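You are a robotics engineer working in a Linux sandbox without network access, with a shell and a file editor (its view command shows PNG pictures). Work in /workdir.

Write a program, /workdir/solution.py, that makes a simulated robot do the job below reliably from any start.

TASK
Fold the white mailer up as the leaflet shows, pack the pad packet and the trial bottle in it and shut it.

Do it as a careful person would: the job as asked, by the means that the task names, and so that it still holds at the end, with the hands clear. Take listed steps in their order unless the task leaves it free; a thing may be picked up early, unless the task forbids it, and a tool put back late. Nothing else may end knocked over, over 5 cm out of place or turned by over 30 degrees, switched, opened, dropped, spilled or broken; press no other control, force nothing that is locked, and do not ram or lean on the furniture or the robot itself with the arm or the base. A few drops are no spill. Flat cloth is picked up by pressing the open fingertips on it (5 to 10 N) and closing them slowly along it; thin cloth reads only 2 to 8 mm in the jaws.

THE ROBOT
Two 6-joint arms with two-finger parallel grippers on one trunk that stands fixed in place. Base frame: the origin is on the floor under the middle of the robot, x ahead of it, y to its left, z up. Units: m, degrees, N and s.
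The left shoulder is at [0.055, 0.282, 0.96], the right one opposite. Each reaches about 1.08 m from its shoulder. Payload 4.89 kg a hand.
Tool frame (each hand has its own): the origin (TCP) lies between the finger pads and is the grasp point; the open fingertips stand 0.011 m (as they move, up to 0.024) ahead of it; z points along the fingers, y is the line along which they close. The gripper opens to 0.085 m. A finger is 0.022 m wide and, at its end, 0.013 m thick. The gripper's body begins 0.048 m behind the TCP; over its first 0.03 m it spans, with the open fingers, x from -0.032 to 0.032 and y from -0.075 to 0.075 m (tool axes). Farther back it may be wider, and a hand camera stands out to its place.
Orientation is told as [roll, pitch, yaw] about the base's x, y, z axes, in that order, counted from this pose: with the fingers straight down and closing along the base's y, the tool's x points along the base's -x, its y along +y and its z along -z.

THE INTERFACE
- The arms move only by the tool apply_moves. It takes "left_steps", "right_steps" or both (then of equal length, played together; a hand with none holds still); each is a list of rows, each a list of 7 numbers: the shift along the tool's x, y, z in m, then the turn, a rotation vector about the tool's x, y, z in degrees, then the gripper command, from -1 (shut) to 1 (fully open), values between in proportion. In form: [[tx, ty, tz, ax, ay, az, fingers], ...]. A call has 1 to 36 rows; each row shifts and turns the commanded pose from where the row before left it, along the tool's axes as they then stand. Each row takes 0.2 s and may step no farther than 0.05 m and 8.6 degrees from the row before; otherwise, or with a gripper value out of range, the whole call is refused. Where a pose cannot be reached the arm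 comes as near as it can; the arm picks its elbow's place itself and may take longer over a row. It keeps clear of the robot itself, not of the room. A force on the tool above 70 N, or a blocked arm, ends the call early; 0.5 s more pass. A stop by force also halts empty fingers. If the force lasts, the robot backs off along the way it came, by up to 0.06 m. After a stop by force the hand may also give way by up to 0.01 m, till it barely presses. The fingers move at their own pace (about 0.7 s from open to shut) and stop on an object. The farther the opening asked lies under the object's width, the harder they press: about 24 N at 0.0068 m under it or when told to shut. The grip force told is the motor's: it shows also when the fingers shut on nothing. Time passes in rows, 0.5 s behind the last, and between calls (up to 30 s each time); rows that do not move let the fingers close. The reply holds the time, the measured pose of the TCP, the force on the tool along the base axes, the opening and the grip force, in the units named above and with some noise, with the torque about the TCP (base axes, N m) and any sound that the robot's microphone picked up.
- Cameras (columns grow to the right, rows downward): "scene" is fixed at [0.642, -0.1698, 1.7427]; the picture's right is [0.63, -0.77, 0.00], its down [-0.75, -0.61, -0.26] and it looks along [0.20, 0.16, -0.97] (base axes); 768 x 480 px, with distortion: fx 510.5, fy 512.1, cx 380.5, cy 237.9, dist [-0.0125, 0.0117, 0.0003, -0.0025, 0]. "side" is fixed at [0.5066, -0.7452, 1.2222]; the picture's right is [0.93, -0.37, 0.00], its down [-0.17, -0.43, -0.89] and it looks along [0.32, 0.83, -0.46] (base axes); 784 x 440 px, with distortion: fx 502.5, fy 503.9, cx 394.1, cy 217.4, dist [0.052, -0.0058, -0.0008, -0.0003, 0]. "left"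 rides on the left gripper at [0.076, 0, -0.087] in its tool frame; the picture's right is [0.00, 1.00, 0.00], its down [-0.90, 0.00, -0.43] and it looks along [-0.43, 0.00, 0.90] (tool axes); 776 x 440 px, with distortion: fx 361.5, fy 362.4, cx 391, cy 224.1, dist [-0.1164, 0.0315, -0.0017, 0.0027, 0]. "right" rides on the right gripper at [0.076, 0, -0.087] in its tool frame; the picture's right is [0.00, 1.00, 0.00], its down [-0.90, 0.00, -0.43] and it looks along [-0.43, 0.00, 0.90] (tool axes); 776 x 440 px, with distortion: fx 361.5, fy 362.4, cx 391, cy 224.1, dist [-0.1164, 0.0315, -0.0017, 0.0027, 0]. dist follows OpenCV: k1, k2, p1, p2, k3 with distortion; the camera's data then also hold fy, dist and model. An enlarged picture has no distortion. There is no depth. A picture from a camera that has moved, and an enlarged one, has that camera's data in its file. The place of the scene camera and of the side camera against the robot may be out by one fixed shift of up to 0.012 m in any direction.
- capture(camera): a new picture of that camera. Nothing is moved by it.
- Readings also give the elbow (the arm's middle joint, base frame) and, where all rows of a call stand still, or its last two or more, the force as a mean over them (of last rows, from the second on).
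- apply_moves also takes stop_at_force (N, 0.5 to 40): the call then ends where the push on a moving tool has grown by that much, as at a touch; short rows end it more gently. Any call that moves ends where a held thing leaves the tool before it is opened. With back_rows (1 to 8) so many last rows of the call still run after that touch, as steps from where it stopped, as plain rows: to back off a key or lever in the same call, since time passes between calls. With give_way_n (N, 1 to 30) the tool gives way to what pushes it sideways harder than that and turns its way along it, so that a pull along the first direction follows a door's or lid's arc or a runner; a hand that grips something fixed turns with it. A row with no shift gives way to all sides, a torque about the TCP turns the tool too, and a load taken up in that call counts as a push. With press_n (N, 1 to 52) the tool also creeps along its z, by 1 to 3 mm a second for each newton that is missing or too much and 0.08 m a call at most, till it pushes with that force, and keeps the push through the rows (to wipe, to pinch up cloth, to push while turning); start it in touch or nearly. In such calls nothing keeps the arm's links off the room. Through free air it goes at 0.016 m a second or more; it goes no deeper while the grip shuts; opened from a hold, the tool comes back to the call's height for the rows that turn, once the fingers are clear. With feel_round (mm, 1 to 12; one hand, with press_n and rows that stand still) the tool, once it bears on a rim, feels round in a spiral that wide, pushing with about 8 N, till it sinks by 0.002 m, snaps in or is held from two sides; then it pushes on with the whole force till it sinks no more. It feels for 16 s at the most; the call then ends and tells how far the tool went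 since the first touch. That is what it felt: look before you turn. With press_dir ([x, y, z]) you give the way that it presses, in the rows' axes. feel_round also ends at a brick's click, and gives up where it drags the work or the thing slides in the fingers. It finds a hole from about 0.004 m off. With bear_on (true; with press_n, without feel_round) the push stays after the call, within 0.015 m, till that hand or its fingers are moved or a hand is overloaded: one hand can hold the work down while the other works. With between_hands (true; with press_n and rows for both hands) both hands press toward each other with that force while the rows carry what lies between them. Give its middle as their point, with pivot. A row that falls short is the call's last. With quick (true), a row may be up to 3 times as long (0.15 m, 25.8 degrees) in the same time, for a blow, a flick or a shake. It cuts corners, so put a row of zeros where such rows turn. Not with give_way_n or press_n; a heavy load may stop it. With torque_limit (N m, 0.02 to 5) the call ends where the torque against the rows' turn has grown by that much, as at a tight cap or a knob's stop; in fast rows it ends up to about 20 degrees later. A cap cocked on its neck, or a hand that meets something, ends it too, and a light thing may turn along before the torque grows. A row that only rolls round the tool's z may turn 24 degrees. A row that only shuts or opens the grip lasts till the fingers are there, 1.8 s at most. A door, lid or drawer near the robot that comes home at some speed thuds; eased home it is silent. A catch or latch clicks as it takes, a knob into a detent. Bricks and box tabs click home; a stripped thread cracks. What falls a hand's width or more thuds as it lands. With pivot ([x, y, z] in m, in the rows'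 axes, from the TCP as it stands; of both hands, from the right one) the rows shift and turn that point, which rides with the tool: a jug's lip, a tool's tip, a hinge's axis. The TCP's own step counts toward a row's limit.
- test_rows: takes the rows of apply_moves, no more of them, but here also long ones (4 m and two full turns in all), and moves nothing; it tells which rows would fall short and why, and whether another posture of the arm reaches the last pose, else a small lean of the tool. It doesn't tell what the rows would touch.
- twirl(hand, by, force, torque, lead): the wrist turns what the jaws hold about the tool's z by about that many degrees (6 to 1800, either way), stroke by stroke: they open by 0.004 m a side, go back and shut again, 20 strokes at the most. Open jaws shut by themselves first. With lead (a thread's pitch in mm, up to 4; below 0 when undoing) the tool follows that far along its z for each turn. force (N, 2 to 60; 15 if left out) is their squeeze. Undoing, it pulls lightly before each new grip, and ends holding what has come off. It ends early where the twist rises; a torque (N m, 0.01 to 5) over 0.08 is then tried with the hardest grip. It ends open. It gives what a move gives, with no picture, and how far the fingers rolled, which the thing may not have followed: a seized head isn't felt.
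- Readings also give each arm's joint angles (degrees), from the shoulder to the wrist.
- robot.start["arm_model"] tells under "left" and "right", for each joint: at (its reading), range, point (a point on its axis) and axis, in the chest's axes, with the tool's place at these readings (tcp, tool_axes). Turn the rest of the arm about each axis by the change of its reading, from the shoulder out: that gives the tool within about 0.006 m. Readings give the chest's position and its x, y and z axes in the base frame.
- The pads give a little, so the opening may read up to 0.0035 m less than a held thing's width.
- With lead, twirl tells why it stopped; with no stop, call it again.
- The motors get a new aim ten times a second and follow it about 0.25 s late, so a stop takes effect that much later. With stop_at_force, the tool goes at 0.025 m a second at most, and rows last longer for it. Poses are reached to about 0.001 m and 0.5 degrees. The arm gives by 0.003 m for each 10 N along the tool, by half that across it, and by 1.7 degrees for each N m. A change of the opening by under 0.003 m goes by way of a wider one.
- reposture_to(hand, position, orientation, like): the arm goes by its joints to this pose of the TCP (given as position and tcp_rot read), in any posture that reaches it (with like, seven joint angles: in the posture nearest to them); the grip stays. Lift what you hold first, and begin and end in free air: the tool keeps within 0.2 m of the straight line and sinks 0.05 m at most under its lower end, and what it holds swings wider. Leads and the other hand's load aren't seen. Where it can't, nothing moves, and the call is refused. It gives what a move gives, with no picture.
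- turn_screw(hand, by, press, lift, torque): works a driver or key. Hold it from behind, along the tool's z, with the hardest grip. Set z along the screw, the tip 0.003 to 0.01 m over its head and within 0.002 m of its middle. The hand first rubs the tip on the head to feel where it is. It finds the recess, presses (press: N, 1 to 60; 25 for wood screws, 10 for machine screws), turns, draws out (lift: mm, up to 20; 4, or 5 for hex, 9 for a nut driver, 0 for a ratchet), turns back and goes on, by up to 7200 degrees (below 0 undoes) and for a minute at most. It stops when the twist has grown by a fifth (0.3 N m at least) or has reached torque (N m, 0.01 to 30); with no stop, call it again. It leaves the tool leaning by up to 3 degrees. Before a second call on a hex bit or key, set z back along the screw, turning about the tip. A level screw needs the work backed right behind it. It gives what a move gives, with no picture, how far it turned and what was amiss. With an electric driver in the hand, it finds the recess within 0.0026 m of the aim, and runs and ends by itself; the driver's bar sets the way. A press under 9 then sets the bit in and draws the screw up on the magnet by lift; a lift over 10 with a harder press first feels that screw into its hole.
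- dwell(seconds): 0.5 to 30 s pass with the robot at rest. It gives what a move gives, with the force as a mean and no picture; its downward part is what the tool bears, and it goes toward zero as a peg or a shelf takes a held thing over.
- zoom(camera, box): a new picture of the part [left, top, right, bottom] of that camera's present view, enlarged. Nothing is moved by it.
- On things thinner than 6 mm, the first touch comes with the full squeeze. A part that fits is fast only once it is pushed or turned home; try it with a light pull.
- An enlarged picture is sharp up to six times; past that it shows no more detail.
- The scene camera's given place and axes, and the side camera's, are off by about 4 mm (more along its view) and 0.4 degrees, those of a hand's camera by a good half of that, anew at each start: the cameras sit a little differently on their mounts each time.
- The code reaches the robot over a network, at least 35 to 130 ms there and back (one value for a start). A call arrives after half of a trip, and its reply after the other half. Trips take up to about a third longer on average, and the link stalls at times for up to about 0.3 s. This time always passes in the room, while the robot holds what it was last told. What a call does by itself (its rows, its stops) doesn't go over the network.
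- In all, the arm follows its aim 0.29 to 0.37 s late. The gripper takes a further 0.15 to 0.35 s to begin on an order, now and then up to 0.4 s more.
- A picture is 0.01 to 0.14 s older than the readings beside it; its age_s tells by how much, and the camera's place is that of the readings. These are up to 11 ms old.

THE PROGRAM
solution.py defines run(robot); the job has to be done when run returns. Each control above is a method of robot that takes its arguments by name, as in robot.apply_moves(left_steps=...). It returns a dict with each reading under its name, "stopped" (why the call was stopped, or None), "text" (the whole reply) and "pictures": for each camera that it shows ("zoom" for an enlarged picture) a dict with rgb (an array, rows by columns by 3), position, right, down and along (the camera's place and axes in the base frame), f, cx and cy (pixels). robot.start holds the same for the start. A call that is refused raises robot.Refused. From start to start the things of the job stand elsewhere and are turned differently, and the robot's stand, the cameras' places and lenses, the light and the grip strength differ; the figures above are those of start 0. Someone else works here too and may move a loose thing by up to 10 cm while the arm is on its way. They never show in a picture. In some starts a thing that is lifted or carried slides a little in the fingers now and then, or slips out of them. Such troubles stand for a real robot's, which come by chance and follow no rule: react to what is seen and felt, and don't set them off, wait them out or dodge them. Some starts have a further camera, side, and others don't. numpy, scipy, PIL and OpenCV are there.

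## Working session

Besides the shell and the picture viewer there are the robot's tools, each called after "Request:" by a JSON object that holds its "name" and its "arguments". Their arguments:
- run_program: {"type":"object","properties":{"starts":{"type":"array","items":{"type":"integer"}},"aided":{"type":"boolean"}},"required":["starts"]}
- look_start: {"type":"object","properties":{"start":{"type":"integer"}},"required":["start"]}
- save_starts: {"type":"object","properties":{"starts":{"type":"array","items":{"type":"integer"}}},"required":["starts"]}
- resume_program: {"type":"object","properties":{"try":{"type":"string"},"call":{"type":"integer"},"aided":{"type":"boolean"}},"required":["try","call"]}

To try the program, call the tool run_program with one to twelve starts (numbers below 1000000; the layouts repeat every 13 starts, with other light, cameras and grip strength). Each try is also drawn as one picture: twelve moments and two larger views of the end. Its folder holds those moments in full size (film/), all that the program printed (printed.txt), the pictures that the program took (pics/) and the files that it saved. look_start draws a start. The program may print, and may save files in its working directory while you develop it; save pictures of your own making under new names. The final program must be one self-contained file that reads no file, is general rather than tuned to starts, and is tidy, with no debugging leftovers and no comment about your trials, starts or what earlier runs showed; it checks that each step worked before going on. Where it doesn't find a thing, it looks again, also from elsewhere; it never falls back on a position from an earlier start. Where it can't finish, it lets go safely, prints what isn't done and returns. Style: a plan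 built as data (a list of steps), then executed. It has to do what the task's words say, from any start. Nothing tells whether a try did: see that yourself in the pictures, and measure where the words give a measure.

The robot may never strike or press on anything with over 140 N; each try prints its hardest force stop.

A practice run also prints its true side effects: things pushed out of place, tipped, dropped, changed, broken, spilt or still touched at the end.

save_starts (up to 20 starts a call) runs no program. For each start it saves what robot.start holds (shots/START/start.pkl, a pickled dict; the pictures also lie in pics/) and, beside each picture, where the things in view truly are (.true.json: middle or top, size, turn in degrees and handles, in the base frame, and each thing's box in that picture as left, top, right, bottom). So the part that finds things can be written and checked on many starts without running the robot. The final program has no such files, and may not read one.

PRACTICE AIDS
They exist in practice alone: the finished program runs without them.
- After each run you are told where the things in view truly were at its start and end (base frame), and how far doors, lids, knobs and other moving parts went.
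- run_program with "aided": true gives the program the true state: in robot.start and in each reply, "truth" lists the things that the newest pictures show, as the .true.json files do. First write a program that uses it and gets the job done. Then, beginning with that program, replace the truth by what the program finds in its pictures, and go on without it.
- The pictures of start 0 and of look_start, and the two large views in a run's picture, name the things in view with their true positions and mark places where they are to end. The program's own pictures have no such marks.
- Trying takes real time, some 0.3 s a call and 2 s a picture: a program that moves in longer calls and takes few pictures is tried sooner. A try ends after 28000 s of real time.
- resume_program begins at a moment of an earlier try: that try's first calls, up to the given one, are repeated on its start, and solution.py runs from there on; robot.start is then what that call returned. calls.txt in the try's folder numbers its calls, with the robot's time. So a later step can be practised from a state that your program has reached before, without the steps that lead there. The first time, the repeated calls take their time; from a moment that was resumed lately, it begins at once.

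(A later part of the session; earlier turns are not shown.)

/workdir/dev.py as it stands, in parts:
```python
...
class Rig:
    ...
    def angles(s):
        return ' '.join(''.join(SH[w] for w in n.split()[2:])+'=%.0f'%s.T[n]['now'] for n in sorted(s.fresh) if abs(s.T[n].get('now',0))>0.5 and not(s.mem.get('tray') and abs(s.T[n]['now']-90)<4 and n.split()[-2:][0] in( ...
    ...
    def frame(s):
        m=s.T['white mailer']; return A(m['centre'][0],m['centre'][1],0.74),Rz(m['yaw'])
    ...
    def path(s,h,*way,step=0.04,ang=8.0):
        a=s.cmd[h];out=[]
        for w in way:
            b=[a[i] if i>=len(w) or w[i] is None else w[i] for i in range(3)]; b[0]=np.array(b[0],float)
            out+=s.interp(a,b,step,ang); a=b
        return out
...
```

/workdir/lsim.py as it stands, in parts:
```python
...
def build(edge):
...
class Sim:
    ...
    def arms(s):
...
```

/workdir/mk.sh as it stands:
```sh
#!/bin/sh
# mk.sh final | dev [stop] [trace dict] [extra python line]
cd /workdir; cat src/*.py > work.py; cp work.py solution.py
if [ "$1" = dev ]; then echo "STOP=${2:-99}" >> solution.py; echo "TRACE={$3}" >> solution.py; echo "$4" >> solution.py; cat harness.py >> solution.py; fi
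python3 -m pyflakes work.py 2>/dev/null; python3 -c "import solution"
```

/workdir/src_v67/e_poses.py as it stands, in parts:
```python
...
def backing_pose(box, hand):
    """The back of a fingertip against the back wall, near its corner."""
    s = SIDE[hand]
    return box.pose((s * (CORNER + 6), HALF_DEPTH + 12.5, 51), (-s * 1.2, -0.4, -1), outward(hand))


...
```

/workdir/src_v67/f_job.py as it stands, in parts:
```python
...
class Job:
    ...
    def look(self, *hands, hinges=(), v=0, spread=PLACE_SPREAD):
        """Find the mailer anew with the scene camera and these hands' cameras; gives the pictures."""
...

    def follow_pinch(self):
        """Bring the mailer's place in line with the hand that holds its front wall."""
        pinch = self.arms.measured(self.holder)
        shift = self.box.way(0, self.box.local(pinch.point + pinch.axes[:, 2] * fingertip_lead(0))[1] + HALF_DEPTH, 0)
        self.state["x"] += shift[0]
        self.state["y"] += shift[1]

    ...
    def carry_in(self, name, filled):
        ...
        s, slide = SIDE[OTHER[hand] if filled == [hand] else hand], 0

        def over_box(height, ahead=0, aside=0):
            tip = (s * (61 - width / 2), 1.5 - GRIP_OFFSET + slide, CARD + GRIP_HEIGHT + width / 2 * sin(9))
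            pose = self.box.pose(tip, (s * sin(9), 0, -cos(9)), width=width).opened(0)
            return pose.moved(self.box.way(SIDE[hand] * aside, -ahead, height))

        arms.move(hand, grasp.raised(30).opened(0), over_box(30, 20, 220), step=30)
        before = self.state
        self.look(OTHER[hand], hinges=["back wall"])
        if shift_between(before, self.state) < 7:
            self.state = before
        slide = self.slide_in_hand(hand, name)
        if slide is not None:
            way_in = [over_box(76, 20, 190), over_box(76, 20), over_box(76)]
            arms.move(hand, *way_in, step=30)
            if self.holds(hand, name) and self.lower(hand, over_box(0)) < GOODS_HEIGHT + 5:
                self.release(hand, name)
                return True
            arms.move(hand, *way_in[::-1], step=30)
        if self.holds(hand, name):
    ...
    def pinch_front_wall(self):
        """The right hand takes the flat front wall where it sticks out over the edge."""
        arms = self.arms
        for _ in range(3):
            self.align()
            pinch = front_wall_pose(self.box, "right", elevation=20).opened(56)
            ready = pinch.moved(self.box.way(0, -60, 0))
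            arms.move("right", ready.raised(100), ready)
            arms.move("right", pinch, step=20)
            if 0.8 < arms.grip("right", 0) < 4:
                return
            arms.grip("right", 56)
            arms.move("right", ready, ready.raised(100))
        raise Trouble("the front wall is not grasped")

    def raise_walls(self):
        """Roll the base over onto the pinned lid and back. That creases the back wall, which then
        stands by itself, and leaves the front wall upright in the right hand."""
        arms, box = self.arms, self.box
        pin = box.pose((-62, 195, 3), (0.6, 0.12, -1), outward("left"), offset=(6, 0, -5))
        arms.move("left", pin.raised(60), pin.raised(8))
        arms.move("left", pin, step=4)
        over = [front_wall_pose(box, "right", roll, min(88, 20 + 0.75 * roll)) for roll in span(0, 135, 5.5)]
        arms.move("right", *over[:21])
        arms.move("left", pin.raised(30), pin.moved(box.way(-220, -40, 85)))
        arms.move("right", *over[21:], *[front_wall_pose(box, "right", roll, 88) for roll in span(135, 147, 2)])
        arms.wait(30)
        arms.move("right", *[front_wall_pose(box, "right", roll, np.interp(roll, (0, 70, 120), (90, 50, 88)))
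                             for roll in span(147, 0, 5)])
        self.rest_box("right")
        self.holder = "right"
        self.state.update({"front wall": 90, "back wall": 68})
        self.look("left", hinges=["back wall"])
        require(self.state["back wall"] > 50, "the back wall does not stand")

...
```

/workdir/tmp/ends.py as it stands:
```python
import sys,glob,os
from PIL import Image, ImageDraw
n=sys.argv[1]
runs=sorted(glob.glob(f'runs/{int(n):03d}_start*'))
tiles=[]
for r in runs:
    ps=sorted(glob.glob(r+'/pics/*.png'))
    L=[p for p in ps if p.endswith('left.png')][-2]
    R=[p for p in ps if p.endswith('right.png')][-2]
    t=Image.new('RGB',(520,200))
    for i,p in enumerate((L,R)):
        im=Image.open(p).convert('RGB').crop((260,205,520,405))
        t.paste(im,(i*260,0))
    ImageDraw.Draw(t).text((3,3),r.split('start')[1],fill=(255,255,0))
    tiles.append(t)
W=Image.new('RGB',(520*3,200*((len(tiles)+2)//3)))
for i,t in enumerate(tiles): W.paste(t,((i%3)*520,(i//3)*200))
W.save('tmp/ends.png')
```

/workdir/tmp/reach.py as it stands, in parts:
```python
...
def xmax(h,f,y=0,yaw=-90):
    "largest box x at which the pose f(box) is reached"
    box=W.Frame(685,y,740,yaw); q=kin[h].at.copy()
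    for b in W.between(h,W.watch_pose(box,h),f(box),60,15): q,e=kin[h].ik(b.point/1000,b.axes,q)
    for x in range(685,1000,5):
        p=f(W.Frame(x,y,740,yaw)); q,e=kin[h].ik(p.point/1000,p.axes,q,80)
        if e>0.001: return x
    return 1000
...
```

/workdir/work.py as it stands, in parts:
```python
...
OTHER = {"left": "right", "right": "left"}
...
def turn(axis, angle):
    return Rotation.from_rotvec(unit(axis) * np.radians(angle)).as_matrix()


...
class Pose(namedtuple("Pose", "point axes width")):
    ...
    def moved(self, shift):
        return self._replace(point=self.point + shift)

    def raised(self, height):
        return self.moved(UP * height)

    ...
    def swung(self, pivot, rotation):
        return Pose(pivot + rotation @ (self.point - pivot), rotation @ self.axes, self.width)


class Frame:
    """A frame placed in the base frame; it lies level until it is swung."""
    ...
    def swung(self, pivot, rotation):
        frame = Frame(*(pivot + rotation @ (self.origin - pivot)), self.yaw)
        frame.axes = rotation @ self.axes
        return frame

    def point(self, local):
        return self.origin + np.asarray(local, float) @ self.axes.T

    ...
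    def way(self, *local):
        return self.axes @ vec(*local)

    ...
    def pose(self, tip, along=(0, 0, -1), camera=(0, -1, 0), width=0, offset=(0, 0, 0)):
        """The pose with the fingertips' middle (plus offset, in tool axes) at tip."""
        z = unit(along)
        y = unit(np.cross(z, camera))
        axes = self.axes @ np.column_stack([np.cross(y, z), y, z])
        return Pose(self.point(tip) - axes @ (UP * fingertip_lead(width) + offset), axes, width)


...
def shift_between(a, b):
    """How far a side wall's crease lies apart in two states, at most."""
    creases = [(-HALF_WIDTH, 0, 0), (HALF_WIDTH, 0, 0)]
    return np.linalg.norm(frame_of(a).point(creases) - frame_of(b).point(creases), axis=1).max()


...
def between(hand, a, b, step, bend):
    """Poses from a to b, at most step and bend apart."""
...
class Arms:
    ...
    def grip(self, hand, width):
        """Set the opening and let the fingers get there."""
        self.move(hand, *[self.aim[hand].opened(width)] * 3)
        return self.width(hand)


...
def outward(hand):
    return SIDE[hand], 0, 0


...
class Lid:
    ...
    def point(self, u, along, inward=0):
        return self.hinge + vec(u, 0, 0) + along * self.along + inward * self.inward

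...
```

View /workdir/tmp/m.png

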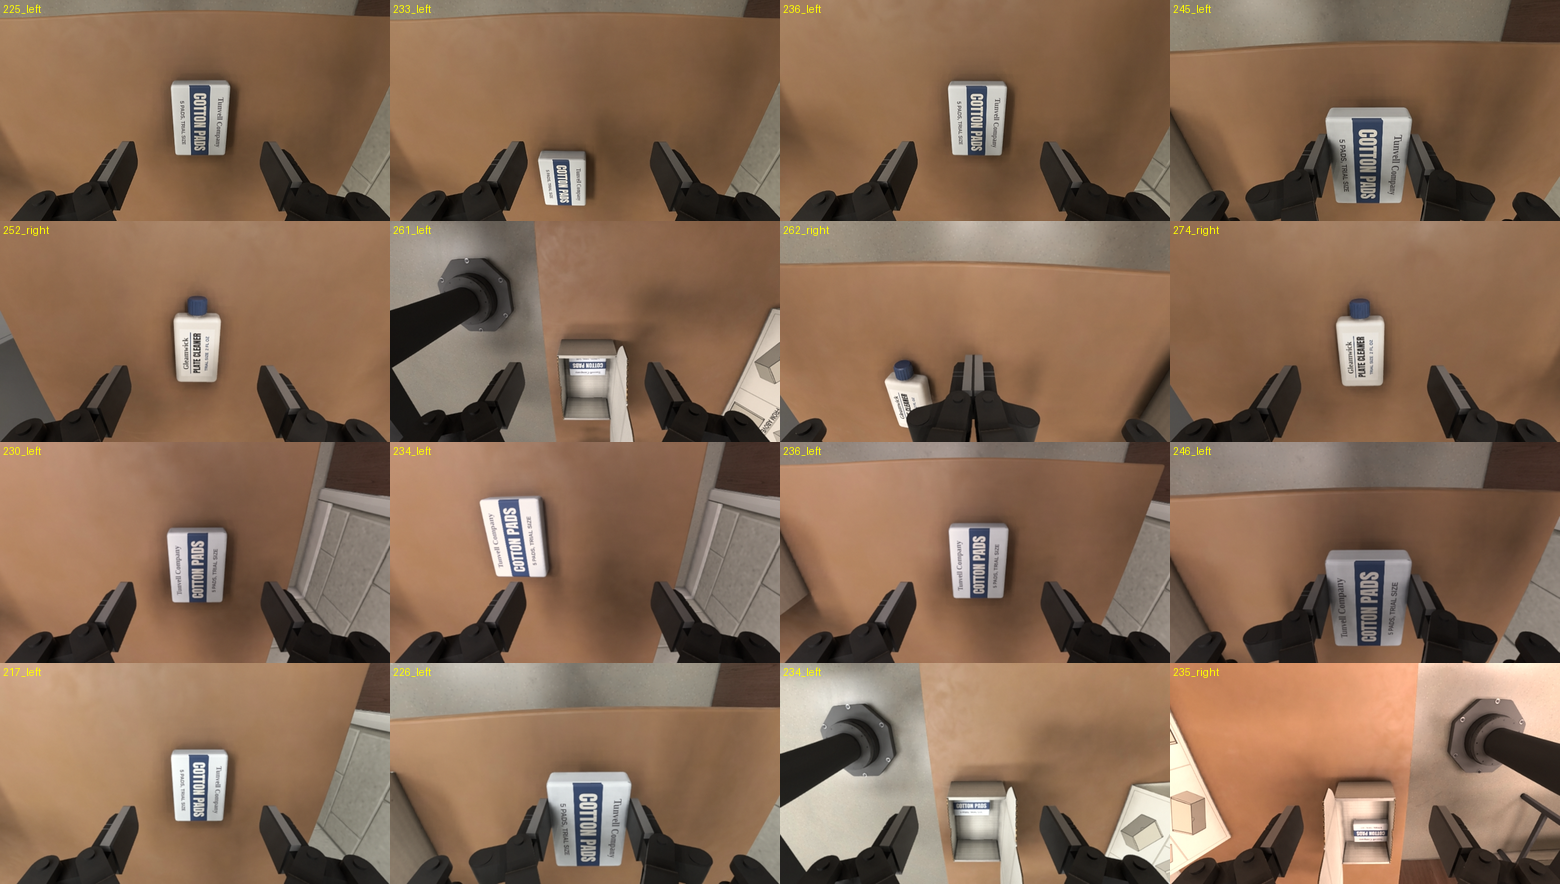

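```bash
cd /workdir && ./mk.sh final && cat > tmp/clear.py <<'EOF'
import sys; sys.path.insert(0,'/workdir'); sys.path.insert(0,'/workdir/tmp')
import numpy as np, mujoco, lsim, work as W
from scipy.spatial.transform import Rotation as Rot
from reach import xmax
m=mujoco.MjModel.from_xml_string(lsim.build(0.59)); d=mujoco.MjData(m)
NAME={'flap':'tuck flap','left wing':'left lid wing','right wing':'right lid wing'}
def clearance(frame,angles,hand,pose,skip=()):
    d.qpos[:]=m.qpos0
    d.joint('box').qpos[:]=[*frame.point((0,0,.75))/1000,*Rot.from_matrix(frame.axes).as_quat(scalar_first=True)]
    for n,a in angles.items(): d.joint(NAME.get(n,n)).qpos[0]=np.radians(a)
    d.joint(hand).qpos[:]=[*pose.point/1000,*Rot.from_matrix(pose.axes).as_quat(scalar_first=True)]
    a=np.arctan2(.037,.044)-np.arcsin((0.037-(0.0854-pose.width/1000)/2)/0.05749)
    for k in'ab': d.joint(hand+k+'1').qpos[0]=a; d.joint(hand+k+'2').qpos[0]=-a
    mujoco.mj_kinematics(m,d); out=[]
    for i in range(m.ngeom):
        n=m.geom(i).name
        if n.startswith(hand+':') and ':arm' not in n:
            for p in lsim.P:
                if p not in skip:
                    x=mujoco.mj_geomDistance(m,d,i,m.geom(p).id,0.1,None)
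                    if x!=0: out.append((round(x*1000,1),n.split(':')[1],p))
    return sorted(out)
if __name__=='__main__':
    box=W.Frame(654,0,740,-90)
    for u,v,a,b in((-62,195,.6,.12),(-62,180,.6,.12),(-68,185,.6,.22),(-68,180,.6,.25),(-68,195,.6,.3),(-68,205,.6,.35),(-68,180,.8,.25),(-100,180,.6,.2)):
        f=lambda B:B.pose((u,v,3),(a,b,-1),W.outward('left'),offset=(6,0,-5))
        r=[]
        for roll in(97,108):
            fr=box.swung(box.point((0,53.5,.75)),W.turn(box.way(-1,0,0),roll)); el=min(88,20+.75*roll)
            r.append(clearance(fr,{'back wall':roll,'front wall':el-roll},'left',f(box),('lid','left lid wing','tuck flap','back wall','left back ear'))[0])
        print((u,v,a,b),'edge max',min(xmax('left',lambda B:f(B).raised(h),y,yaw) for h in(0,60) for y,yaw in((20,-88),(-20,-92)))-64,r)
EOF
python3 tmp/clear.py
```

```text
(-62, 195, 0.6, 0.12) edge max 711 [(45.0, 'couplerb', 'left outer wall'), (24.6, 'couplerb', 'left outer wall')]
(-62, 180, 0.6, 0.12) edge max 726 [(30.1, 'couplerb', 'left outer wall'), (9.6, 'couplerb', 'left outer wall')]
(-68, 185, 0.6, 0.22) edge max 746 [(26.7, 'couplerb', 'left outer wall'), (7.4, 'couplerb', 'left outer wall')]
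(-68, 180, 0.6, 0.25) edge max 756 [(19.5, 'couplerb', 'left outer wall'), (1.0, 'couplerb', 'left outer wall')]
(-68, 195, 0.6, 0.3) edge max 746 [(30.8, 'couplerb', 'left outer wall'), (12.6, 'couplerb', 'left outer wall')]
(-68, 205, 0.6, 0.35) edge max 746 [(37.4, 'couplerb', 'left outer wall'), (19.8, 'couplerb', 'left outer wall')]
(-68, 180, 0.8, 0.25) edge max 756 [(21.8, 'couplerb', 'left outer wall'), (4.4, 'couplerb', 'left outer wall')]
(-100, 180, 0.6, 0.2) edge max 751 [(23.3, 'couplerb', 'left outer wall'), (3.8, 'couplerb', 'left outer wall')]
```

```bash
cd /workdir && cat > tmp/c2.py <<'EOF'
from clear import *
box=W.Frame(654,0,740,-90)
for u,v,z,a,b in((-62,195,3,.6,.12),(-64,204,4.5,.6,.38),(-64,204,4.5,.6,.42)):
    f=lambda B:B.pose((u,v,z),(a,b,-1),W.outward('left'),offset=(6,0,-5))
    pin=f(box)
    print((u,v,a,b),'edge max',min(xmax('left',lambda B:f(B).raised(h),y,yaw) for h in(0,60) for y,yaw in((20,-88),(-20,-92)))-64,clearance(box,{},'left',pin.raised(10))[:4])
    roll=108; fr=box.swung(box.point((0,53.5,.75)),W.turn(box.way(-1,0,0),roll)); el=88
    for dv in(-40,-10):
      path=[pin,*W.between('left',pin.raised(30),pin.moved(box.way(-220,dv,85)),40,8)]
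      print('  ',dv,[clearance(fr,{'back wall':roll,'front wall':el-roll},'left',p,('lid','left lid wing','tuck flap','back wall','left back ear'))[0][0] for p in path[:5]], xmax('left',lambda B:f(B).moved(B.way(-220,dv,85)))-64)
EOF
cd tmp && python3 c2.py
```

```text
(-62, 195, 0.6, 0.12) edge max 711 [(5.8, 'padb', 'lid'), (6.6, 'pada', 'lid'), (9.8, 'backb', 'lid'), (12.1, 'backa', 'lid')]
   -40 [24.6, 17.9, 11.2, 7.4, 19.8] 791
   -10 [24.6, 22.9, 21.2, 22.2, 28.5] 761
(-64, 204, 0.6, 0.38) edge max 751 [(6.1, 'padb', 'lid'), (8.3, 'backb', 'lid'), (8.4, 'pada', 'lid'), (12.4, 'padb', 'left lid wing')]
   -40 [17.2, 8.0, 6.6, 3.2, 4.5] 836
   -10 [17.2, 12.7, 16.3, 17.8, 19.8] 806
(-64, 204, 0.6, 0.42) edge max 756 [(5.9, 'padb', 'lid'), (7.9, 'backb', 'lid'), (8.4, 'pada', 'lid'), (12.3, 'padb', 'left lid wing')]
   -40 [15.6, 5.4, 4.1, 1.1, 4.0] 846
   -10 [15.6, 10.0, 13.8, 15.6, 18.5] 816
```

```bash
cd /workdir/tmp && cat > c3.py <<'EOF'
from clear import *
box=W.Frame(685,0,740,-90)
A={'front wall':90,'back wall':89,'flap':65}
for h in W.SIDE:
    for n in('outer wall','wall top','inner wall','front ear','back ear','wing'): A[h+' '+n]=90
for a,b,dv,u in((1.2,-.4,12.5,62),(1.2,-.3,12.5,62),(1.2,-.22,12.5,62),(1.5,-.3,12.5,62),(1.5,-.25,12.5,62)):
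    f=lambda B:B.pose((-u,W.HALF_DEPTH+dv,51),(a,b,-1),W.outward('left'))
    lim=min(xmax('left',g,y,yaw) for g in(lambda B:f(B).moved(B.way(0,10,0)),lambda B:f(B).moved(B.way(-110,-5,60))) for y,yaw in((20,-88),(-20,-92),(-20,-85),(0,-95)))
    print((a,b),lim)
    for ang in(24,65): print('    ',ang,clearance(box,{**A,'lid':91-ang},'left',f(box).moved(box.way(0,10,0)))[:7])
EOF
python3 c3.py
```

```text
(1.2, -0.4) 800
     24 [(8.0, 'backb', 'back wall'), (11.7, 'backb', 'left back ear'), (11.9, 'backb', 'lid'), (12.5, 'backb', 'left outer wall'), (12.6, 'padb', 'back wall'), (14.0, 'backb', 'left inner wall'), (14.4, 'backb', 'left wall top')]
     65 [(8.0, 'backb', 'back wall'), (11.4, 'backb', 'lid'), (11.7, 'backb', 'left back ear'), (12.5, 'backb', 'left outer wall'), (12.6, 'padb', 'back wall'), (13.8, 'backb', 'left lid wing'), (14.0, 'backb', 'left inner wall')]
(1.2, -0.3) 820
     24 [(7.8, 'backb', 'back wall'), (10.8, 'backb', 'left back ear'), (11.3, 'backb', 'lid'), (11.5, 'backb', 'left outer wall'), (12.9, 'padb', 'back wall'), (13.5, 'backb', 'left inner wall'), (13.8, 'backb', 'left wall top')]
     65 [(7.8, 'backb', 'back wall'), (10.8, 'backb', 'left back ear'), (10.8, 'backb', 'lid'), (11.5, 'backb', 'left outer wall'), (12.9, 'padb', 'back wall'), (13.1, 'backb', 'left lid wing'), (13.5, 'backb', 'left inner wall')]
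(1.2, -0.22) 835
     24 [(7.7, 'backb', 'back wall'), (10.1, 'backb', 'left back ear'), (10.7, 'backb', 'left outer wall'), (10.7, 'backb', 'lid'), (13.0, 'backb', 'left inner wall'), (13.3, 'backb', 'left wall top'), (13.3, 'padb', 'back wall')]
     65 [(7.7, 'backb', 'back wall'), (10.1, 'backb', 'left back ear'), (10.2, 'backb', 'lid'), (10.7, 'backb', 'left outer wall'), (12.4, 'backb', 'left lid wing'), (13.0, 'backb', 'left inner wall'), (13.3, 'backb', 'left wall top')]
(1.5, -0.3) 825
     24 [(7.5, 'backb', 'back wall'), (10.2, 'backb', 'left back ear'), (10.8, 'backb', 'left outer wall'), (11.3, 'backb', 'lid'), (12.7, 'padb', 'back wall'), (13.0, 'backb', 'left inner wall'), (13.8, 'backb', 'left wall top')]
     65 [(7.5, 'backb', 'back wall'), (10.2, 'backb', 'left back ear'), (10.8, 'backb', 'left outer wall'), (10.8, 'backb', 'lid'), (12.7, 'padb', 'back wall'), (13.0, 'backb', 'left inner wall'), (13.1, 'backb', 'left lid wing')]
(1.5, -0.25) 835
     24 [(7.5, 'backb', 'back wall'), (9.8, 'backb', 'left back ear'), (10.4, 'backb', 'left outer wall'), (10.9, 'backb', 'lid'), (12.8, 'backb', 'left inner wall'), (13.0, 'padb', 'back wall'), (13.5, 'backb', 'left wall top')]
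     65 [(7.5, 'backb', 'back wall'), (9.8, 'backb', 'left back ear'), (10.4, 'backb', 'left outer wall'), (10.5, 'backb', 'lid'), (12.7, 'backb', 'left lid wing'), (12.8, 'backb', 'left inner wall'), (13.0, 'padb', 'back wall')]
```

```bash
cd /workdir && python3 - <<'EOF'
import re
def sub(f,a,b):
    s=open(f).read(); assert s.count(a)==1,(f,a,s.count(a)); open(f,'w').write(s.replace(a,b))
sub('src/e_poses.py','(-s * 1.2, -0.4, -1), outward(hand))','(-s * 1.2, -0.24, -1), outward(hand))')
sub('src/f_job.py','box.pose((-62, 195, 3), (0.6, 0.12, -1)','box.pose((-64, 204, 4.5), (0.6, 0.38, -1)')
sub('src/f_job.py','pin.moved(box.way(-220, -40, 85))','pin.moved(box.way(-220, -5, 85))')
sub('src/f_job.py','''            if 0.8 < arms.grip("right", 0) < 4:
                return
''','''            if 0.8 < arms.grip("right", 0) < 4 and self.lies_still("left"):
                return
''')
sub('src/f_job.py','''        before = self.state
        self.look(OTHER[hand], hinges=["back wall"])
        if shift_between(before, self.state) < 7:
            self.state = before
''','''        self.lies_still(OTHER[hand], ["back wall"])
''')
sub('src/f_job.py','''    def follow_pinch(self):''','''    def lies_still(self, hand, hinges=()):
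        """Look whether the mailer is still in its place; if not, take note of the new one."""
        before = self.state
        self.look(hand, hinges=hinges)
        if shift_between(before, self.state) < 7:
            self.state = before
        return self.state is before

    def follow_pinch(self):''')
EOF
./mk.sh final && python3 tmp/dry.py 540 590 690 740 750; rm -f fits/*; ./mk.sh dev
```

```text
540.0 {}
590.0 {}
690.0 {}
740.0 {(5, 'right', 'raise_walls', 1148): 202, (5, 'right', 'raise_walls', 1150): 202}
750.0 {(5, 'right', 'raise_walls', 1148): 243, (5, 'right', 'raise_walls', 1150): 243, (5, 'left', 'raise_walls', 1143): 34, (5, 'left', 'raise_walls', 1144): 39, (5, 'left', 'raise_walls', 1147): 24}
```

```bash
cd /workdir && python3 tmp/dry.py 720 725 730 735; grep -n "WORK_DEPTH" src/*.py | cut -c1-170
```

```text
720.0 {}
725.0 {}
730.0 {(5, 'right', 'raise_walls', 1148): 61, (5, 'right', 'raise_walls', 1150): 61}
735.0 {(5, 'right', 'raise_walls', 1148): 104, (5, 'right', 'raise_walls', 1150): 104}
src/d_align.py:3:WORK_DEPTH = 64
src/d_align.py:27:        return ((reach < 890) & (points.imag > 25 - WORK_DEPTH)).all(0)
src/d_align.py:39:        gaps = [abs(swept - flat(obstacle)).min(1) for obstacle in obstacles] + [490 - WORK_DEPTH - swept.imag.max(1)]
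src/f_job.py:32:        return self.bench.point((0, -WORK_DEPTH, 0))
src/f_job.py:118:            self.bench = Frame(edge[0] + WORK_DEPTH, 0, self.state["z"], edge[1] - 90)
src/f_job.py:148:        spots = [spot for spot in self.box.point(pressing_spots()) if self.bench.local(spot)[1] > 50 - WORK_DEPTH]
src/f_job.py:340:        place = Frame(*self.bench.point((u, self.standing_depth - WORK_DEPTH, 0)), self.bench.yaw)
src/f_job.py:350:            if (abs(u) < 35 and abs(v + WORK_DEPTH - self.standing_depth) < 15
src/f_job.py:468:        shift = self.bench.way(0, depth - WORK_DEPTH - self.bench.local(self.box.origin)[1], 0)
```

```bash
cd /workdir && grep -n "88" src/f_job.py | cut -c1-160 && sed -i 's/min(88, 20 + 0.75 \* roll)/min(84, 20 + 0.75 * roll)/; s/front_wall_pose(box, "right", roll, 88)/front_wall_pose(box, "right", roll, 84)/; s/(0, 70, 120), (90, 50, 88)/(0, 70, 120), (90, 50, 84)/' src/f_job.py && ./mk.sh final && python3 tmp/dry.py 735 740 745 && ./mk.sh dev; grep -h "back wall" runs/067_*/log.txt | grep fit | head -0; for d in runs/067_*; do sed -n '/== 5 /,/== 6 /p' $d/log.txt | grep fit | tail -1 | sed 's/.*|//'; done
```

```text
179:        lean = np.clip((np.linalg.norm(out) - 880) / 4.5, 0, 30)
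399:        over = [front_wall_pose(box, "right", roll, min(88, 20 + 0.75 * roll)) for roll in span(0, 135, 5.5)]
402:        arms.move("right", *over[21:], *[front_wall_pose(box, "right", roll, 88) for roll in span(135, 147, 2)])
404:        arms.move("right", *[front_wall_pose(box, "right", roll, np.interp(roll, (0, 70, 120), (90, 50, 88)))
635:            if self.stands_as(LID_HALFWAY, {"left wing": 88}, {"left wing": 55}):
735.0 {}
740.0 {}
745.0 {}
 Bw=68 Fw=89
 Bw=67 Fw=89
 Bw=68 Fw=90
 Bw=68 Fw=89
 Bw=67 Fw=89
 Bw=67 Fw=89
 Bw=67 Fw=89
 Bw=67 Fw=89
 Bw=68 Fw=89
 Bw=67 Fw=89
 Bw=68 Fw=90
 Bw=66 Fw=89
```

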